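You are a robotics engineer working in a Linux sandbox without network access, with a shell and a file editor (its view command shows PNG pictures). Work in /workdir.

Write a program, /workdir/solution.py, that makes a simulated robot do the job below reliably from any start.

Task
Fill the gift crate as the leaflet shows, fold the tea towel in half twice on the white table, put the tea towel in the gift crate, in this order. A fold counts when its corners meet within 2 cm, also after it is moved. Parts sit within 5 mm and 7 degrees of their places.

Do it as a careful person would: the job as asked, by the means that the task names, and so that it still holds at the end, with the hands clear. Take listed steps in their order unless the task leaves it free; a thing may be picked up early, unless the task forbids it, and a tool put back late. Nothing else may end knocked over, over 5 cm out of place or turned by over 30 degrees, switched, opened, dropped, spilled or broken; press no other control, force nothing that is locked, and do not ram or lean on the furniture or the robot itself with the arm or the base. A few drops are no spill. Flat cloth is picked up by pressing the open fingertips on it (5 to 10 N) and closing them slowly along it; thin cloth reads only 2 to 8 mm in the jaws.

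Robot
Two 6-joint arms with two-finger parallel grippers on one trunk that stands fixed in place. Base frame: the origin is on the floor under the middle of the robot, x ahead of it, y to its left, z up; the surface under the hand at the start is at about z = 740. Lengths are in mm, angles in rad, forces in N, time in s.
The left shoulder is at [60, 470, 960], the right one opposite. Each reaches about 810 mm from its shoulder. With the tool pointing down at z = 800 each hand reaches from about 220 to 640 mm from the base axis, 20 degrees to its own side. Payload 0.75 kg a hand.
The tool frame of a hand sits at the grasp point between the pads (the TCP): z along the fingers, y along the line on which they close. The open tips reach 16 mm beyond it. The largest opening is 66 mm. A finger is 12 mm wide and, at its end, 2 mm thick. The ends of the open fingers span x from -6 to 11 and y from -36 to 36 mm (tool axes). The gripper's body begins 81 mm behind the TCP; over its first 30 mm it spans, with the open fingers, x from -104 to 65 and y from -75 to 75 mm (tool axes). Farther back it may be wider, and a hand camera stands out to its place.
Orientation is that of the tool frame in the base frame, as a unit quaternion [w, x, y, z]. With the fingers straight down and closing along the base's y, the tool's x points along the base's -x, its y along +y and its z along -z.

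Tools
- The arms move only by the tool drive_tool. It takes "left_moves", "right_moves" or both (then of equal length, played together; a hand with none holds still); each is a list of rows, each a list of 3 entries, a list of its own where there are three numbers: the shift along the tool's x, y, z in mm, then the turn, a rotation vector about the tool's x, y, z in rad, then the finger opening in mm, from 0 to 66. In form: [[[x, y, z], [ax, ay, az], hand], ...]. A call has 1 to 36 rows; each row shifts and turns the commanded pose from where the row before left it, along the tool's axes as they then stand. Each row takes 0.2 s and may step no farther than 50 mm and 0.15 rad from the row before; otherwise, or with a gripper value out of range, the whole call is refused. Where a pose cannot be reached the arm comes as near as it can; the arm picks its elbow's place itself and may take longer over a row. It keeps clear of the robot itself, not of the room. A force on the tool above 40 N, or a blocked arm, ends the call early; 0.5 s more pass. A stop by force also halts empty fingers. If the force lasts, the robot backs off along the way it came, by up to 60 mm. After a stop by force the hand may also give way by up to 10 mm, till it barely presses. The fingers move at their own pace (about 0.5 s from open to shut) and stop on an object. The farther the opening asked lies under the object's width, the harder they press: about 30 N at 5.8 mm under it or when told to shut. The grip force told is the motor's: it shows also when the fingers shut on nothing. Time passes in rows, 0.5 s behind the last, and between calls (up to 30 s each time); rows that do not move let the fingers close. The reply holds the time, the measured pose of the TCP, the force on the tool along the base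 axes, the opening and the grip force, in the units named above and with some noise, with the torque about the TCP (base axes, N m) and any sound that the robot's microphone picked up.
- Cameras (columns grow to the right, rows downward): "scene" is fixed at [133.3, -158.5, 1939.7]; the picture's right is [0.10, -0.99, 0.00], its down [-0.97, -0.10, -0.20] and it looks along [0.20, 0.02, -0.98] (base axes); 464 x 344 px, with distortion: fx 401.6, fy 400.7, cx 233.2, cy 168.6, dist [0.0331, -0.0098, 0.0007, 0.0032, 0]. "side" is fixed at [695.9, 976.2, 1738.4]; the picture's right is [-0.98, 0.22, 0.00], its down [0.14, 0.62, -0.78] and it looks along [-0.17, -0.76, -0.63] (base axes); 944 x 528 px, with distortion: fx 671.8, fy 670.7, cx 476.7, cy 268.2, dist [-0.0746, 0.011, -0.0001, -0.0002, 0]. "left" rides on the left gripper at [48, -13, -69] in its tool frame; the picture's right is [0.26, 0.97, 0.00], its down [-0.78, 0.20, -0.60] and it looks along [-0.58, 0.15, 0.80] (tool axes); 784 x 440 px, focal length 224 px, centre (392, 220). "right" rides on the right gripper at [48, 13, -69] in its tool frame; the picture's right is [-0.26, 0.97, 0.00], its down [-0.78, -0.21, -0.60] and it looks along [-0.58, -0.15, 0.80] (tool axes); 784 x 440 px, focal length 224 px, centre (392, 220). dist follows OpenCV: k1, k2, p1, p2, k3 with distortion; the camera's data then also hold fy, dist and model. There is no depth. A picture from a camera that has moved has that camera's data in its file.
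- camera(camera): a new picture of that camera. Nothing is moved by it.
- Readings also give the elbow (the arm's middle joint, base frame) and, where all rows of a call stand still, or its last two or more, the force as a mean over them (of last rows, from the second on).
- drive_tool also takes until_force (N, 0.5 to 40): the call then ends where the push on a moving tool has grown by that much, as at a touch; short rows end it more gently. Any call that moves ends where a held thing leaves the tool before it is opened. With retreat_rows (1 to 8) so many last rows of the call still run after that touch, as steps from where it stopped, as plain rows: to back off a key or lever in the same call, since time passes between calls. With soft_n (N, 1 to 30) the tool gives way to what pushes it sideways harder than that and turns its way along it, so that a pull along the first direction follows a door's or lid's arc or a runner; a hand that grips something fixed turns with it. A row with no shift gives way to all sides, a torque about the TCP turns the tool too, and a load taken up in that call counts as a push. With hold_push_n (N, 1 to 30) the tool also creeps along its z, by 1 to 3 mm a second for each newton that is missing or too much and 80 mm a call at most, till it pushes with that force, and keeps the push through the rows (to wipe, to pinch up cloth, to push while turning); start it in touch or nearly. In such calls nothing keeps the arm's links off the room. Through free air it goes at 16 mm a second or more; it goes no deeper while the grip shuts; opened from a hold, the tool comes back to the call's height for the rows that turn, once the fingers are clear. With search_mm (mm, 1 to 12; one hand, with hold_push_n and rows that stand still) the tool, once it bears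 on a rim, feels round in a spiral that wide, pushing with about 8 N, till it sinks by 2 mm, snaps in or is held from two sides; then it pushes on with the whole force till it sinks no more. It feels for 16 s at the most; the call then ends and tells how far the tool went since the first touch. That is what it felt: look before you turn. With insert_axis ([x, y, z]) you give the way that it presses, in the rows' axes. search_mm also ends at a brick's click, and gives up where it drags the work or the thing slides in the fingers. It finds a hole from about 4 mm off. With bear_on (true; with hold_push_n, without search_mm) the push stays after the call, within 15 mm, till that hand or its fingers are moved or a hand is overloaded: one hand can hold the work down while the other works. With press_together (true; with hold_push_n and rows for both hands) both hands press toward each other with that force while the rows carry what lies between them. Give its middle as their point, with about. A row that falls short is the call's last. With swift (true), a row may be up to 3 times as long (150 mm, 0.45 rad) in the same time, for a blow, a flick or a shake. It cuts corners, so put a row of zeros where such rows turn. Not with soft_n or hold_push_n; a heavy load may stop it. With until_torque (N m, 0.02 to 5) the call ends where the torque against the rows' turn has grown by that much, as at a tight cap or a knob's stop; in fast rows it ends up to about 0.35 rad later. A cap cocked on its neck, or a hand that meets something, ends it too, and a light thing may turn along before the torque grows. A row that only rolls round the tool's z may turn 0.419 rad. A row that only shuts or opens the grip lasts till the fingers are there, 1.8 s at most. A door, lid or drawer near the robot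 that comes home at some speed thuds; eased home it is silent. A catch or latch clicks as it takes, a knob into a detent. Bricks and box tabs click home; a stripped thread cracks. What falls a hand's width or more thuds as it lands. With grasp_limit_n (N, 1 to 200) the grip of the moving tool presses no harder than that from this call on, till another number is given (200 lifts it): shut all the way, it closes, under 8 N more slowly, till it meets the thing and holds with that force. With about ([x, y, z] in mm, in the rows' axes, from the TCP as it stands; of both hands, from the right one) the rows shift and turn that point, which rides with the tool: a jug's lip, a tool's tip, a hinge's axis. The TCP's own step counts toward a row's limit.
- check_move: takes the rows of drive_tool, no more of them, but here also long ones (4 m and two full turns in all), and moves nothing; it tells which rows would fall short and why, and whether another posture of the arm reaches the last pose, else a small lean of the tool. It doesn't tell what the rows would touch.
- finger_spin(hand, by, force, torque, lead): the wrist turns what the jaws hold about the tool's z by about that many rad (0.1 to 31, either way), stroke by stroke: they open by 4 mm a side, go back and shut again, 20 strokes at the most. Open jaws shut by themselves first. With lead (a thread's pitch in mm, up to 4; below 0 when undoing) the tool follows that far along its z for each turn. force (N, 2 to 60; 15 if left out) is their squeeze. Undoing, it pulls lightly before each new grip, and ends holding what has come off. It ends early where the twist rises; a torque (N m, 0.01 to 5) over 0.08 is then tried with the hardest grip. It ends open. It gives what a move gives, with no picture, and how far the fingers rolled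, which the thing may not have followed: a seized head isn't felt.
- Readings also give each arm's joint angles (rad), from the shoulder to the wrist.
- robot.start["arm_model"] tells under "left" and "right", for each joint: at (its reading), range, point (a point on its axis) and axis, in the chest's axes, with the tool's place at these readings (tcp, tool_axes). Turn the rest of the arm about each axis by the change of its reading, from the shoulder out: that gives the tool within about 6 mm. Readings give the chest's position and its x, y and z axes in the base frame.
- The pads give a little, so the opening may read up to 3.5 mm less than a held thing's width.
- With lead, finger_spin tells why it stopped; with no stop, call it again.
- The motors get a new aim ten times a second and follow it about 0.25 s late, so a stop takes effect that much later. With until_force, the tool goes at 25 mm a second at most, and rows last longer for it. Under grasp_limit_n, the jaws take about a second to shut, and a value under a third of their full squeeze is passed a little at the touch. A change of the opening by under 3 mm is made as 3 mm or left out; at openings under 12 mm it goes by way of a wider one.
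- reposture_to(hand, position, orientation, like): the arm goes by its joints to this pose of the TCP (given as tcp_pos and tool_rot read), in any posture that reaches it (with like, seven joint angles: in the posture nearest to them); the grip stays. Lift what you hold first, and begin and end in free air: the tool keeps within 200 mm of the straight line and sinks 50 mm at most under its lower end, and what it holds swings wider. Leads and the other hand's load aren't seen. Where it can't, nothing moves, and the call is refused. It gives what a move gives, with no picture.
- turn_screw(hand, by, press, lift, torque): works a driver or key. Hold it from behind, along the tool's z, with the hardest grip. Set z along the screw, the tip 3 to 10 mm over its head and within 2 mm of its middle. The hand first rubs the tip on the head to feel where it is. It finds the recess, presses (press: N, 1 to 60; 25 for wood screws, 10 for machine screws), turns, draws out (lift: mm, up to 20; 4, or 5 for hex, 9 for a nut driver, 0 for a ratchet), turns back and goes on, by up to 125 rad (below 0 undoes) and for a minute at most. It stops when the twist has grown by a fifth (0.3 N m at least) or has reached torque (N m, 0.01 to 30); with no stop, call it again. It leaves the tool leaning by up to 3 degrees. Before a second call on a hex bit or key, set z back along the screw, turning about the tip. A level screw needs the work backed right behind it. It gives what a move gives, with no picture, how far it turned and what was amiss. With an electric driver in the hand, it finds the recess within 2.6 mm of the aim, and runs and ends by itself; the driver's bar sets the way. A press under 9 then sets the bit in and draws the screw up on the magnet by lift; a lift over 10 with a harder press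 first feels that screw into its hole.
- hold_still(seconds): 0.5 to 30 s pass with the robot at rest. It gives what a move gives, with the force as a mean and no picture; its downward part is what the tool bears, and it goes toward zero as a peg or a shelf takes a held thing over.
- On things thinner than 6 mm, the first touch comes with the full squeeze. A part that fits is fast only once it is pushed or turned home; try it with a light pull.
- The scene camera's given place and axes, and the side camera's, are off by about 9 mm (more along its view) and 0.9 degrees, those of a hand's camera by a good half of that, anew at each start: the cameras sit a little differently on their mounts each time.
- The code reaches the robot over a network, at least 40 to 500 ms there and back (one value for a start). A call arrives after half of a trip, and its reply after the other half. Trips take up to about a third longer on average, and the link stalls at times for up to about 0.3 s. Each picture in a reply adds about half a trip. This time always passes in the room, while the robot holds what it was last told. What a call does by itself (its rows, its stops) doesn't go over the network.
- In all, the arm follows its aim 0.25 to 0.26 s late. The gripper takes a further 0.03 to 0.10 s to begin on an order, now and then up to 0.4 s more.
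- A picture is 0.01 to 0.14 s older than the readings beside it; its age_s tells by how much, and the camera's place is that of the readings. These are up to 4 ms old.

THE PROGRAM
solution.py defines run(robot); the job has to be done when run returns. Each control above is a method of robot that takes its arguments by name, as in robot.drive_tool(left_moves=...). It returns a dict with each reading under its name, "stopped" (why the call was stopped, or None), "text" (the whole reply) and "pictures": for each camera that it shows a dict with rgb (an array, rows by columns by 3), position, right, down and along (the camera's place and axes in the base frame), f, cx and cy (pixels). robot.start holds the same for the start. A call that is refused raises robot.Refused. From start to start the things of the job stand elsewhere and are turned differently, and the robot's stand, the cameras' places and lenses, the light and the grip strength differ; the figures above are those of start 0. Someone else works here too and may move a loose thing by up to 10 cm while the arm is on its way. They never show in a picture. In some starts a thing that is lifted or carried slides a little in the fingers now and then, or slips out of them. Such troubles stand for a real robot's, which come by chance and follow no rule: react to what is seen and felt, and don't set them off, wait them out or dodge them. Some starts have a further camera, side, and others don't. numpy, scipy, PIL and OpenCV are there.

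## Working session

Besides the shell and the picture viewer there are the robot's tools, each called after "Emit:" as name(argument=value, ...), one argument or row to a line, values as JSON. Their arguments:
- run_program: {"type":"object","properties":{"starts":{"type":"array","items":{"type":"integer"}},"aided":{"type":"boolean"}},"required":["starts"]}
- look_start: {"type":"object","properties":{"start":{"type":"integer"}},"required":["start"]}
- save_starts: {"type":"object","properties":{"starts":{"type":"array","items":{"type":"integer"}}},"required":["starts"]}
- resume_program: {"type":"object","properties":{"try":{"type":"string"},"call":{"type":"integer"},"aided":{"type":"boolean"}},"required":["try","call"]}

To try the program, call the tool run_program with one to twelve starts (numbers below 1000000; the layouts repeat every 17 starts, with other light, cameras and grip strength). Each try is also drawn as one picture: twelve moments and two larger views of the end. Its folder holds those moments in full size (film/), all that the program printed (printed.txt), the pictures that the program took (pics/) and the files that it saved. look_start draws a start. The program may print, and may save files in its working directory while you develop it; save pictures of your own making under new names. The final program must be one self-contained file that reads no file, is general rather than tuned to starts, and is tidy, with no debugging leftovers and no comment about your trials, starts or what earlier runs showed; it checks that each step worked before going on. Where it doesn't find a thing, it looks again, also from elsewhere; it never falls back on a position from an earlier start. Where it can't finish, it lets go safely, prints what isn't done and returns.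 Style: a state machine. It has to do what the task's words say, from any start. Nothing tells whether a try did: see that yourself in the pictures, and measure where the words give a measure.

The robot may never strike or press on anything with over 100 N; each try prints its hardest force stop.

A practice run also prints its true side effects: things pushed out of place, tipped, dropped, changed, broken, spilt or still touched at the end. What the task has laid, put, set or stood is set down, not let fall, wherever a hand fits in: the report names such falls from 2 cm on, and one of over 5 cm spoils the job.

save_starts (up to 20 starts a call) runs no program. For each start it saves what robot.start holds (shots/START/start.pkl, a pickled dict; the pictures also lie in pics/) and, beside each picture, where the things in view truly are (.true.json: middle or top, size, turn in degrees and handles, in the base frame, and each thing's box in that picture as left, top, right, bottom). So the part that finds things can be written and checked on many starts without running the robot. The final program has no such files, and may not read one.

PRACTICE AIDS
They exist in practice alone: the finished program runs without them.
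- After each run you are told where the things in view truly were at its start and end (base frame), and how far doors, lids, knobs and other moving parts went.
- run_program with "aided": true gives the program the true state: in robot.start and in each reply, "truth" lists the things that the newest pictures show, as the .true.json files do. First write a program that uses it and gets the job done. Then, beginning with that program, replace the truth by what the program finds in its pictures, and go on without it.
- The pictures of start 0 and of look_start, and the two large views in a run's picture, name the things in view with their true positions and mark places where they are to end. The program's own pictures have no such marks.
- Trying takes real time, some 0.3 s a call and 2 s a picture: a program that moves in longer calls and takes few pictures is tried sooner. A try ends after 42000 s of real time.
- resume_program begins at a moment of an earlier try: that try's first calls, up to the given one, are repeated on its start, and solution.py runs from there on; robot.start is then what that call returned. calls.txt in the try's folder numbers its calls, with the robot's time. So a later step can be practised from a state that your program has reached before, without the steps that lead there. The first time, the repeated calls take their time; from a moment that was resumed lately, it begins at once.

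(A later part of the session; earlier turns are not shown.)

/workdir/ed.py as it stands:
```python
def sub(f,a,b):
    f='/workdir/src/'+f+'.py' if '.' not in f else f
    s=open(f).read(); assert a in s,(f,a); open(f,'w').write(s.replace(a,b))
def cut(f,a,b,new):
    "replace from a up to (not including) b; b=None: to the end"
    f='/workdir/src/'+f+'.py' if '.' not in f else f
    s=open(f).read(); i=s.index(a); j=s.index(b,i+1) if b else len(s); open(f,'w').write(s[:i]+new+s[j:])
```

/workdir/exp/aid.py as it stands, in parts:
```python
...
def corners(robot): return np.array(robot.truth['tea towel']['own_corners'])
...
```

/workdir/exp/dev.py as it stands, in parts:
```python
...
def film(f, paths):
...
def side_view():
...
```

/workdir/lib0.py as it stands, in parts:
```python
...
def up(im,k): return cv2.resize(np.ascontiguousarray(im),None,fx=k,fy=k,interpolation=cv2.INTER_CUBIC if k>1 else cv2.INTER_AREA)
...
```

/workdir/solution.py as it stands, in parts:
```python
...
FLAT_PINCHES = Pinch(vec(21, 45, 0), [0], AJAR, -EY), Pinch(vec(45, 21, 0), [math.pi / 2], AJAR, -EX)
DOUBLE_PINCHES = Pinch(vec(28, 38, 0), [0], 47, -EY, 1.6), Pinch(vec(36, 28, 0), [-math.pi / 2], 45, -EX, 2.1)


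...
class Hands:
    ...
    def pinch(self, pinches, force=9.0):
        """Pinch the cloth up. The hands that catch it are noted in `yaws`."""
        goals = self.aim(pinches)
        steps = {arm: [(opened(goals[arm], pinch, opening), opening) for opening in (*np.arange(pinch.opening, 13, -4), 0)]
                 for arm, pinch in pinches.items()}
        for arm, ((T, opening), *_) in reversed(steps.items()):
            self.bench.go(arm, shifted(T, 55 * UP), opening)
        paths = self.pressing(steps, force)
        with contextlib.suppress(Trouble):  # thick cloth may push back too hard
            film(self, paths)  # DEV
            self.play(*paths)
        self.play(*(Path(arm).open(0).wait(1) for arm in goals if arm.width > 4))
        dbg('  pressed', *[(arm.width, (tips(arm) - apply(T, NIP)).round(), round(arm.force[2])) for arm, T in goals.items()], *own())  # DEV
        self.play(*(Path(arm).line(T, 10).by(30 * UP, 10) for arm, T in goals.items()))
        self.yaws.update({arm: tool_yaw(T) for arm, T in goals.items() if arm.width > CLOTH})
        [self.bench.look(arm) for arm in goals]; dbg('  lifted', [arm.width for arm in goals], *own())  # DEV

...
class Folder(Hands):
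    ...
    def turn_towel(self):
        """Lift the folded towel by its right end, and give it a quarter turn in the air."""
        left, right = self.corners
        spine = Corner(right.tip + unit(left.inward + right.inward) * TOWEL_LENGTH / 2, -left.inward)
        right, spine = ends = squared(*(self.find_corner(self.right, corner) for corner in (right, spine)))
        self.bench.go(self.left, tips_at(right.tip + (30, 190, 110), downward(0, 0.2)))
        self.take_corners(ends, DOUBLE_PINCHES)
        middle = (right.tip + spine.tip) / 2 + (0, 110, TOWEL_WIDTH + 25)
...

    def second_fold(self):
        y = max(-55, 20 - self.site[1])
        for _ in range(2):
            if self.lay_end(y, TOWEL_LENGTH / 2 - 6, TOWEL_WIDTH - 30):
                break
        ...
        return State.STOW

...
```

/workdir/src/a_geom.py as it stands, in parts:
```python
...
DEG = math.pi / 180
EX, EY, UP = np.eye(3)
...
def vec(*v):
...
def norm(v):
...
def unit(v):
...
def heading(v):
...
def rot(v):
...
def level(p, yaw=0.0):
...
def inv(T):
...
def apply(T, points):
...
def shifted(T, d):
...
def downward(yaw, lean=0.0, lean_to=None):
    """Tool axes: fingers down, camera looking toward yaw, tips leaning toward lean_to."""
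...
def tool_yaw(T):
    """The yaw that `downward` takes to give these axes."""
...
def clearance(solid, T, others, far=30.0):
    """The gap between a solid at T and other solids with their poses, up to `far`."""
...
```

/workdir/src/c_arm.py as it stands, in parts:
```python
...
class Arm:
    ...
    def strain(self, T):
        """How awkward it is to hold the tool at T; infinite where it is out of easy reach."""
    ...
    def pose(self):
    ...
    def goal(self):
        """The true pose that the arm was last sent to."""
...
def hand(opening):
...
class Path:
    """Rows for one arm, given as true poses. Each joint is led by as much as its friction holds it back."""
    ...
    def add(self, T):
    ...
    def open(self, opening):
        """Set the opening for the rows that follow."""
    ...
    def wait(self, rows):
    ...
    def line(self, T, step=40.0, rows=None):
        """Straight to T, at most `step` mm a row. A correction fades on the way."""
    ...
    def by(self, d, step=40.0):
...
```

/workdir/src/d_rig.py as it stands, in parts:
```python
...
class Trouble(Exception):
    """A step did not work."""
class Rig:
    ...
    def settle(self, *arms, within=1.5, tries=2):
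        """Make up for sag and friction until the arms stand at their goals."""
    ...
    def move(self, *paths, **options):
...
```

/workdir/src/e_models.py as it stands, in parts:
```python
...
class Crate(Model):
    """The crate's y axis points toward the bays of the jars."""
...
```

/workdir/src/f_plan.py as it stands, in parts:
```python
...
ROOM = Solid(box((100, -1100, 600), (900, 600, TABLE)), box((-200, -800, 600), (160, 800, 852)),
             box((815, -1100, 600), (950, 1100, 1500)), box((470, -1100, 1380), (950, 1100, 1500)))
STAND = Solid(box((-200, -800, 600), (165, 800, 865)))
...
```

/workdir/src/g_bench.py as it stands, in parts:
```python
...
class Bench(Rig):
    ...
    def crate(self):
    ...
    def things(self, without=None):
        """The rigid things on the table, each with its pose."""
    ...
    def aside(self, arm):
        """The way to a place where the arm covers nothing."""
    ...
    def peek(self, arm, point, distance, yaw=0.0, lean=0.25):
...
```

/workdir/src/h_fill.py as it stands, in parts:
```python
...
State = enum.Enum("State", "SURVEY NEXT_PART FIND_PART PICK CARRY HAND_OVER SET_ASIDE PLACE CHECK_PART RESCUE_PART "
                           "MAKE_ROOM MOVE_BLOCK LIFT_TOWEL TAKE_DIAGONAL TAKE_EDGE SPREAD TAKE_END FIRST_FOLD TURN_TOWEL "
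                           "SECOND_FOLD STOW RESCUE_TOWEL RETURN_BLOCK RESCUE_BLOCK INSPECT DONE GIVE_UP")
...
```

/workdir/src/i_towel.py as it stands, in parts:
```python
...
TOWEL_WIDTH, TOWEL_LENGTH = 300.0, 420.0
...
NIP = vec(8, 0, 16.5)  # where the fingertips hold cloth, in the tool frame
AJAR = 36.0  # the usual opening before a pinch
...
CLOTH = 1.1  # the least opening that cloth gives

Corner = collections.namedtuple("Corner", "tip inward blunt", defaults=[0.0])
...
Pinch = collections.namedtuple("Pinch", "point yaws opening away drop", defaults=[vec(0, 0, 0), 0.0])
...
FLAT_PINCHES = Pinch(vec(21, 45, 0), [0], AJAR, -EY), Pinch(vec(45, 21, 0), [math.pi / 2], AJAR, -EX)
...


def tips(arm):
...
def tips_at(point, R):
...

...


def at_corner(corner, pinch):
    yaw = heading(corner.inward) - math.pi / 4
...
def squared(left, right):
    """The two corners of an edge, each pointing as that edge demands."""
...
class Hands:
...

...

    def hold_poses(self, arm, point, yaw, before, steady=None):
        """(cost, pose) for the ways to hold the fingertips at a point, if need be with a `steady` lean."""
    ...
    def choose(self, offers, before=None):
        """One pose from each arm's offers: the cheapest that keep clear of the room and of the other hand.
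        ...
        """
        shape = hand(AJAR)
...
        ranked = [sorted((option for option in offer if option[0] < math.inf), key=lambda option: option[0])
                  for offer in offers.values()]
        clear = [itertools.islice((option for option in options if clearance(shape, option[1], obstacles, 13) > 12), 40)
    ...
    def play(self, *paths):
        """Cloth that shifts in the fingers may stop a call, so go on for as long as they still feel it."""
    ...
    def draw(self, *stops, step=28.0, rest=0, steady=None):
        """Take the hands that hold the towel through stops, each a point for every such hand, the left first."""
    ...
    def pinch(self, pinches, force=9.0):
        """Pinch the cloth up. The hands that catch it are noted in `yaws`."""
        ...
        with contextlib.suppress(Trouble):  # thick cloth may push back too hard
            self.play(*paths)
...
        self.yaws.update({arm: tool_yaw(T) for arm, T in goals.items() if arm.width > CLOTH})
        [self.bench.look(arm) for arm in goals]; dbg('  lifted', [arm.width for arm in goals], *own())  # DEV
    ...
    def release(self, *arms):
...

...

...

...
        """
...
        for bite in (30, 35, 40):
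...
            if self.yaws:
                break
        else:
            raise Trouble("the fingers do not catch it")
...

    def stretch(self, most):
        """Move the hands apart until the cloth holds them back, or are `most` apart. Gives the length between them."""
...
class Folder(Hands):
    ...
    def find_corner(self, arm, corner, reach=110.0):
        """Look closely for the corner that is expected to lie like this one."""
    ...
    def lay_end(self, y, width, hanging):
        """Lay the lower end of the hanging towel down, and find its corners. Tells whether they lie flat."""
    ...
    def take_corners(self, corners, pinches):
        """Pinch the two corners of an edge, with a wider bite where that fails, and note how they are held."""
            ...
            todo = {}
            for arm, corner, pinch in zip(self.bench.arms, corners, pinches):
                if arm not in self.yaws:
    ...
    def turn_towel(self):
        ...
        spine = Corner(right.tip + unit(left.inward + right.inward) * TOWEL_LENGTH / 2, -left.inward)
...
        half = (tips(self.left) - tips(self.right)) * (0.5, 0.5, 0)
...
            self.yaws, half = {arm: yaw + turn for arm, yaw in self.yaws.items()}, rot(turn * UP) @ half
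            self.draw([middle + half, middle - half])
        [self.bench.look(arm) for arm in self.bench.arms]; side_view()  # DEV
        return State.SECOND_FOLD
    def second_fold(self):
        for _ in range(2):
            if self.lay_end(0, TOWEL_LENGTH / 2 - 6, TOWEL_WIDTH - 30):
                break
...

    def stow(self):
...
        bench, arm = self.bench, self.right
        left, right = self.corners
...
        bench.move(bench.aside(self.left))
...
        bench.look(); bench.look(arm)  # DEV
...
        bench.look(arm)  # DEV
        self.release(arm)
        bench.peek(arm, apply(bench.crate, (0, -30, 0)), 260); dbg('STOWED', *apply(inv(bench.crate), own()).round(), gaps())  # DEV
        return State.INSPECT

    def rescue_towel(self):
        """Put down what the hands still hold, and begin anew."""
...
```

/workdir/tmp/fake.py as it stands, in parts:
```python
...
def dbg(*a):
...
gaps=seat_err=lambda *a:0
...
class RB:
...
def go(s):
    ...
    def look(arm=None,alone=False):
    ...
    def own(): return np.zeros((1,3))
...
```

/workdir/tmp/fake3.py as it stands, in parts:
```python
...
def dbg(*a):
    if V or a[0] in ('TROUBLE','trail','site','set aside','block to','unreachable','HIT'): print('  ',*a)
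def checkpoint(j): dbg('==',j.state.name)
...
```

View /workdir/tmp/a.png

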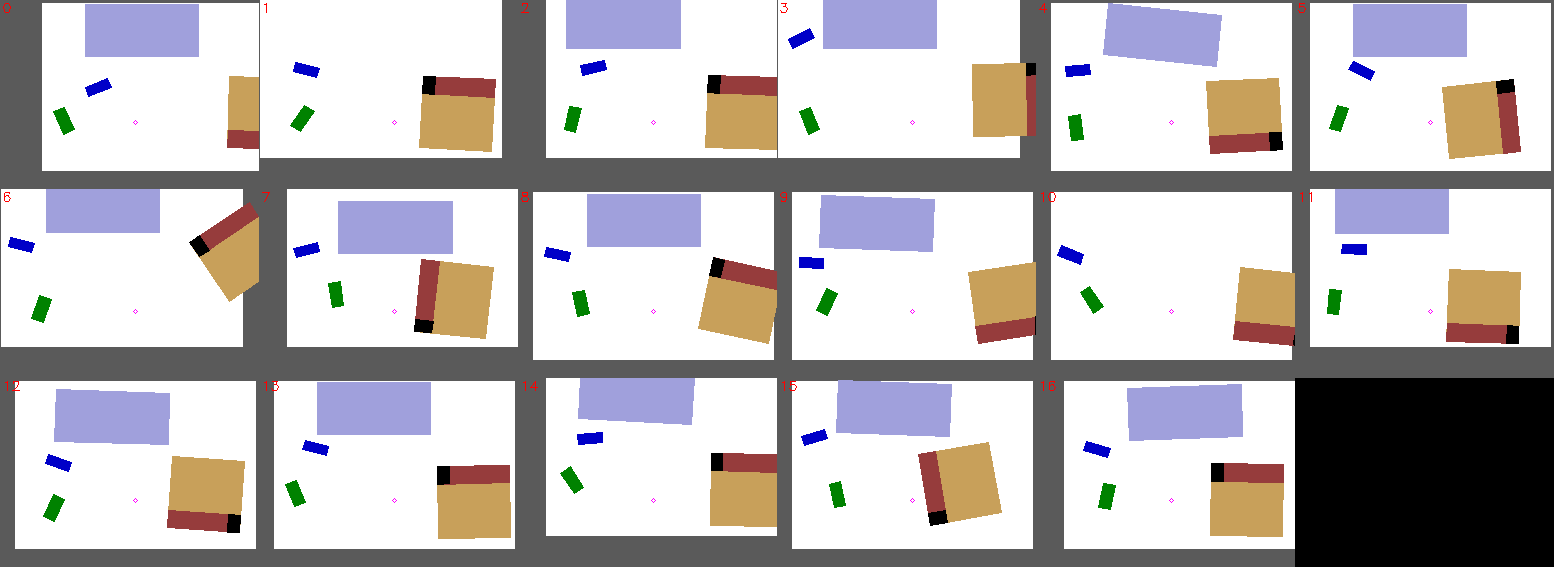

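```bash
cd /workdir; python3 - <<'E'
from ed import *
F='src/i_towel.py'
sub(F,'''DOUBLE_PINCHES = Pinch(vec(28, 38, 0), [0], 47, -EY, 1.6), Pinch(vec(36, 28, 0), [-math.pi / 2], 45, -EX, 2.1)
''','''DOUBLE_PINCHES = Pinch(vec(28, 32, 0), [math.pi], 44, -EY, 1.6), Pinch(vec(30, 28, 0), [math.pi / 2], 44, -EX, 1.6)
''')
sub(F,'''def at_corner(corner, pinch):''','''def mirrored(pinch):
    """The same pinch of a corner that lies the other side up."""
    return pinch._replace(point=pinch.point[[1, 0, 2]], yaws=np.subtract(math.pi / 2, pinch.yaws), away=pinch.away[[1, 0, 2]])


def at_corner(corner, pinch):''')
cut(F,'''            film(self, paths)  # DEV''','''        self.yaws.update({arm: tool_yaw(T)''','''            self.play(*paths)
        dbg('  pressed', *[(arm.width, arm.grasp, (tips(arm) - apply(T, NIP)).round(), round(arm.force[2])) for arm, T in goals.items()], *own())  # DEV
        # Fingers that the table has held back shut fully only on a new order.
        self.play(*(Path(arm).open(0).line(T, 10).open(4).wait(1).open(0).wait(1).by(30 * UP, 10) for arm, T in goals.items()))
''')
sub(F,'''        shape = hand(AJAR)
        obstacles = [(ROOM, pose(-20 * UP)), (STAND, pose())] + self.bench.things()
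        obstacles += [(shape, arm.pose) for arm in self.bench.arms if arm not in offers]
''','''        shape = hand(AJAR)
        obstacles = self.obstacles() + [(shape, arm.pose) for arm in self.bench.arms if arm not in offers]
''')
sub(F,'''    def hold_poses(self''','''    def obstacles(self):
        return [(ROOM, pose(-20 * UP)), (STAND, pose())] + self.bench.things()

    def hold_poses(self''')
sub(F,'''    def stretch(self, most):''','''    def scoop_poses(self, edge, track):
        """(cost, pose) for the ways to lead the right hand's lower fingertip along a track of (point, opening)."""
        yaw, obstacles = heading(edge[:3, 0]), self.obstacles()
        for lean, turn in itertools.product(np.arange(0.35, LEAN_MOST, 0.1), (0, -0.2, -0.4, -0.6)):
            R = downward(yaw + turn, lean, yaw + turn + math.pi / 2)
            poses = [tips_at(apply(edge, point) + R[:, 1] * opening / 2, R) for point, opening in track]
            if min(clearance(hand(AJAR), T, obstacles, 15) for T in poses) > 14:
                yield max(map(self.right.strain, poses)) - 8 * lean - 3 * turn, poses[2]

    def scoop(self, stack, closed, along, drop):
        """Clamp all layers of the towel's right edge in the right hand, `along` that edge from its stacked corners.

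        The left hand lifts the fold at the edge's other end meanwhile, so that a finger can slide in underneath.
        """
        bench, left, right = self.bench, self.left, self.right
        edge, length = level(stack.tip, heading(closed.tip - stack.tip)), norm(closed.tip - stack.tip)
        bench.move(bench.aside(right))
        for bite in (30, 35, 40):
            self.pinch({left: at_corner(closed, Pinch(vec(60, bite, 0), [math.pi], bite + 14, -EY, drop))})
            if self.yaws:
                break
        else:
            raise Trouble("the fingers do not catch it")
        entry, lifted = length - 100, apply(edge, (length - 60, 60, 75))
        track = [((entry, -18, 70), 44), ((entry, -18, 9), 44), ((entry, 28, 8), 44), ((along, 28, 8), 28), ((along, 28, 10), 0)]
        tilts = [tips_at(lifted, rot(-tilt * edge[:3, 0]) @ left.goal[:3, :3]) for tilt in (0.3, 0.15, 0.45, 0.6, 0.75)]
        goals = self.choose({left: [(left.strain(T) + i, T) for i, T in enumerate(tilts)], right: self.scoop_poses(edge, track)})
        R = goals[right][:3, :3]
        above, beside, under, there, shut = (tips_at(apply(edge, point) + R[:, 1] * opening / 2, R) for point, opening in track)
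        dbg('  scoop', round(math.acos(-R[2, 2]) / DEG), round(heading(R[:, 2]) / DEG), round(math.acos(-goals[left][2, 2]) / DEG))  # DEV
        self.play(Path(left).line(goals[left], 14))
        bench.go(right, above, 44)
        self.play(Path(right).line(beside, 16))
        bench.settle(right, tries=1)
        [bench.look(arm) for arm in bench.arms]; dbg('  beside', *apply(inv(edge), own() + (3, -2, 0)).round())  # DEV
        self.play(Path(right).line(under, 9))
        bench.look(right); dbg('  under', *apply(inv(edge), own() + (3, -2, 0)).round())  # DEV
        self.play(Path(right).line(shifted(there, 8 * R[:, 1]), rows=9), Path(left).line(shifted(left.goal, edge[:3, :3] @ (24, 0, -40)), rows=9))
        bench.look(right); dbg('  there', *apply(inv(edge), own() + (3, -2, 0)).round())  # DEV
        path = Path(right)
        for opening in (36, 28, 20, 13, 0):
            path.open(opening).add(shifted(shut, R[:, 1] * max(opening - 6, 0) / 2))
        self.play(path.wait(1))
        self.release(left)
        bench.look(right); dbg('  clamped', right.width, right.grasp, *apply(inv(edge), own() + (3, -2, 0)).round(), gaps())  # DEV
        if right.width < CLOTH:
            raise Trouble("the fingers do not catch it")
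        self.yaws[right] = tool_yaw(shut)

    def stretch(self, most):''')
sub(F,'CLOTH = 1.1 ','LEAN_MOST = 0.7\nCLOTH = 1.1 ')
cut(F,'''        right, spine = ends = squared(''','''        [self.bench.look(arm) for arm in self.bench.arms]; side_view()''','''        stack, spine = squared(*(self.find_corner(self.right, corner) for corner in (right, spine)))
        self.scoop(stack, spine, DOUBLE_PINCHES[1].point[1], 2.1)
        spine = spine._replace(tip=self.find_corner(self.left, spine, 60).tip)
        self.take_corners([spine], [mirrored(DOUBLE_PINCHES[0])])
        self.pinches = {self.left: mirrored(self.pinches[self.left]), self.right: DOUBLE_PINCHES[1]}
        middle = (stack.tip + spine.tip) / 2 + (0, 110, TOWEL_WIDTH + 25)
        half = (tips(self.left) - tips(self.right)) * (0.5, 0.5, 0)
        for turn in (0, *[(math.pi / 2 - heading(half)) / 3] * 3):
            self.yaws, half = {arm: yaw + turn for arm, yaw in self.yaws.items()}, rot(turn * UP) @ half
            self.draw([middle + half, middle - half])
''')
sub(F,"        y = max(-55, 20 - self.site[1])\n        for _ in range(2):\n            if self.lay_end(y,","        for _ in range(2):\n            if self.lay_end(0,")
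cut(F,'''    def stow(self):''','''    def rescue_towel(self):''','''    def stow(self):
        """Lift the folded towel by its open short side, and lay it along the crate's free part, the lower end first."""
        bench, arm = self.bench, self.right
        left, right = self.corners
        fold = Corner(right.tip + unit(left.inward + right.inward) * TOWEL_WIDTH / 2, -left.inward)
        stack, fold = squared(*(self.find_corner(arm, corner, 70) for corner in (right, fold)))
        self.scoop(stack, fold, 66, 4.0)
        middle, ahead = apply(bench.crate, (0, (Crate.SLOT - 3 - Crate.INNER) / 2, 0)), bench.crate[:3, 0]
        ahead = ahead * np.sign(ahead @ (-1, -2, 0))
        self.yaws[arm] = heading(fold.tip - stack.tip)
        self.draw([tips(arm) + (0, 25, 80)], [tips(arm) + (0, 90, 200)], [tips(arm) + (0, 90, 320)], step=20)
        bench.peek(self.left, tips(arm) - 90 * UP, 380, lean=0.9)  # DEV
        bench.move(bench.aside(self.left))
        self.yaws[arm] = heading(ahead) + math.pi / 2
        self.draw([middle - 80 * ahead + 330 * UP], [middle - 80 * ahead + 250 * UP], step=20, rest=3)
        bench.look(); bench.look(arm)  # DEV
        self.draw(*([middle + s * ahead + z * UP] for s, z in ((-100, 195), (-40, 170), (40, 110), (85, 50), (85, 24))), step=14)
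        bench.look(arm)  # DEV
        self.release(arm)
        bench.peek(arm, apply(bench.crate, (0, -30, 0)), 260); dbg('STOWED', *apply(inv(bench.crate), own()).round(), gaps())  # DEV
        return State.INSPECT

''')
E
sed -i "s/for arm, corner, pinch in zip(self.bench.arms, corners, pinches):/for arm, corner, pinch in zip(self.bench.arms, corners, pinches):/" src/i_towel.py
sed -i "s/HIT',/HIT',/; s/'unreachable','HIT')/'unreachable','HIT','  scoop')/" tmp/fake.py; cat exp/v2.py | head -5; python3 tmp/fake.py -t -v 0 2>&1 | sed -n '/TURN_TOWEL/,$p' | cut -c1-200 | grep -v " off " | head -70
```

```text
import sys; sys.path.insert(0,"/workdir")
from lib0 import *
for _f in sorted(glob.glob('src/*.py')): exec(compile(open(_f).read(),_f,'exec'))
exec('def tool'+open('exp/v1.py').read().split('def tool')[1])
def g6(g): return np.r_[g[:3], g[3:] / DEG].round(1)
   == TURN_TOWEL
     aim ('left', array([445.,  10., 744.]), -90, 28)
     hit left 8 18 -3 [462.  17. 746.] []
     hit left 9 18 -7 [460.  19. 742.] []
     hit left 10 18 -7 [459.  19. 742.] []
     hit left 11 18 -7 [457.  19. 742.] []
     hit left 12 18 -7 [455.  19. 742.] []
     hit left 13 18 -8 [453.  19. 742.] []
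     hit left 14 18 -8 [451.  19. 742.] []
     hit left 15 18 -8 [449.  19. 741.] []
     hit left 16 18 -9 [448.  19. 741.] []
     hit left 17 18 -8 [442.  19. 742.] []
   HIT TURN_TOWEL -9 None
     pressed (44, 0.1, array([ -5.,   8., -21.]), 0) [0. 0. 0.]
     hit left 0 8 0 [443.  16. 749.] []
     lifted [44] [0. 0. 0.]
    [('turn_towel', 561), ('scoop', 245), ('choose', 131)]
   TROUBLE TURN_TOWEL the hands cannot get there
   == RESCUE_TOWEL
     drew [44] [300.  71. 785.] | [0. 0. 0.]
   == LIFT_TOWEL
     aim ('left', array([462.,  80., 743.]), -74, 21)
     pressed (44, 0.1, array([-2.,  2., -6.]), 0) [0. 0. 0.]
     lifted [44] [0. 0. 0.]
     drew [44] [359.  26. 960.] | [0. 0. 0.]
   == TAKE_DIAGONAL
     drew [44] [ 360.   50. 1336.] | [0. 0. 0.]
     lowest [390.  30. 956.] 6.153272664760022e-12 true [-390.  -30. -956.]
     caught 2 [0. 0. 0.]
     drew [44, 2] [ 360.  230. 1070.] [ 360. -130. 1070.] | [0. 0. 0.]
     stretch 461.1395160225576 [ 0. -0.  0. -0.  0.  0.] [ 0.   0.8 -0.5] [0.  0.4 0.7] [0. 0. 0.]
   == TAKE_EDGE
     drew [44, 2] [ 270.  416. 1029.] [ 260.  -30. 1029.] | [0. 0. 0.]
     drew [44, 2] [ 270.  416. 1024.] [ 180.  -30. 1024.] | [0. 0. 0.]
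     drew [44, 2] [270. 416. 939.] [180. -30. 939.] | [0. 0. 0.]
     drew [44, 2] [455. 416. 837.] [455. -30. 837.] | [0. 0. 0.]
     laid 195.2960330896164 97.28585975521435 -5.0
     drew [44, 2] [455. 275. 785.] [455. -30. 837.] | [0. 0. 0.]
     aim ('left', array([296., 147., 742.]), -113, 7)
     pressed (44, 0.1, array([-2.,  3., -7.]), 0) [0. 0. 0.]
     lifted [44] [0. 0. 0.]
     drew [44, 2] [ 360.  202. 1150.] [ 360.   -2. 1150.] | [0. 0. 0.]
     stretch 269.9999999999999 [ 0. -0.  0. -0.] [ 0.   0.8 -0.5] [0.  0.4 0.7] [0. 0. 0.]
   == SPREAD
     drew [44, 2] [ 260.  230. 1160.] [ 260.  -30. 1160.] | [0. 0. 0.]
     drew [44, 2] [ 180.  230. 1155.] [ 180.  -30. 1155.] | [0. 0. 0.]
     drew [44, 2] [ 180.  230. 1070.] [ 180.  -30. 1070.] | [0. 0. 0.]
     drew [44, 2] [560. 230. 889.] [560. -30. 889.] | [0. 0. 0.]
     laid 300.0 149.4436802675439 -5.0
     drew [44, 2] [465. 230. 762.] [465. -30. 762.] | [0. 0. 0.]
   == TAKE_END
     aim ('left', array([310., 229., 742.]), -90, 7) ('right', array([310., -29., 743.]), 90, 14)
     pressed (44, 0.1, array([-3.,  1., -4.]), 0) (2, 0.1, array([-4., -4., -8.]), 1) [0. 0. 0.]
     lifted [44, 2] [0. 0. 0.]
     drew [44, 2] [ 340.  229. 1160.] [ 340.  -29. 1160.] | [0. 0. 0.]
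   == SPREAD
     drew [44, 2] [ 260.  229. 1160.] [ 260.  -29. 1160.] | [0. 0. 0.]
     drew [44, 2] [ 180.  229. 1155.] [ 180.  -29. 1155.] | [0. 0. 0.]
     drew [44, 2] [ 180.  229. 1070.] [ 180.  -29. 1070.] | [0. 0. 0.]
     drew [44, 2] [560. 229. 889.] [560. -29. 889.] | [0. 0. 0.]
     laid 300.0 149.4436802675439 -5.0
   == FIRST_FOLD
     drew [44, 2] [355. 229. 795.] [355. -29. 795.] | [0. 0. 0.]
     aim ('left', array([328., 229., 742.]), -90, 7) ('right', array([328., -29., 743.]), 90, 14)
     aim ('left', array([310., 229., 742.]), -90, 7) ('right', array([310., -29., 743.]), 90, 14)
     opened [-0.  0. -0.  0.  0. -0.] [ 0. -0.  0. -0.  0. -0.] [0. 0. 0.] 0
   FOLDED [0. 0. 0.] 0
     sides [210.0, 300.0]
   == TURN_TOWEL
     aim ('left', array([445.,  10., 744.]), -90, 28)
```

```bash
cd /workdir; wc -l src/*.py; cat build.sh; cat ed.py; ls exp tmp | head -100
```

```text
   177 src/a_geom.py
   240 src/b_view.py
   215 src/c_arm.py
   208 src/d_rig.py
   231 src/e_models.py
   182 src/f_plan.py
   265 src/g_bench.py
   366 src/h_fill.py
   613 src/i_towel.py
   122 src/j_job.py
  2619 total
#!/bin/bash
# build.sh -> final solution (drops lines marked "# DEV"); build.sh exp/a.py ... -> dev build with logger
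cd /workdir
if [ $# -eq 0 ]; then cat src/*.py | grep -v '# DEV$' > solution.py; else cat src/*.py exp/dev.py "$@" exp/logger.py > solution.py; fi
python3 -c "import solution"
def sub(f,a,b):
    f='/workdir/src/'+f+'.py' if '.' not in f else f
    s=open(f).read(); assert a in s,(f,a); open(f,'w').write(s.replace(a,b))
def cut(f,a,b,new):
    "replace from a up to (not including) b; b=None: to the end"
    f='/workdir/src/'+f+'.py' if '.' not in f else f
    s=open(f).read(); i=s.index(a); j=s.index(b,i+1) if b else len(s); open(f,'w').write(s[:i]+new+s[j:])
exp:
aid.py
cm.py
core0.py
crate0.py
dev.py
e1.py
e2.py
e3.py
e4.py
e5.py
e6.py
full.py
logger.py
p1.py
p2.py
p3.py
q1.py
q2.py
q3.py
q4.py
q5.py
res.py
res1.py
v1.py
v2.py

tmp:
a.png
b.png
c1.py
cal.pkl
cm.py
d1.py
d2.py
dim.py
e.py
f1.py
f1.txt
f2.txt
fake.py
fake3.py
fing.pkl
fits.pkl
fits2.pkl
hang.py
i_towel_022.py
i_towel_023.py
i_towel_027.py
i_towel_038.py
i_towel_old.py
lay.pkl
leaf.pkl
lg.py
m1.py
m2.py
m3.py
o.txt
o1.txt
o2.txt
p1.py
pl2.py
plan.py
plans.py
r16.py
sh.py
smoke.py
sz.py
t.py
t1.py
t2.py
tipv.py
top.py
turn.py
wf.py
```

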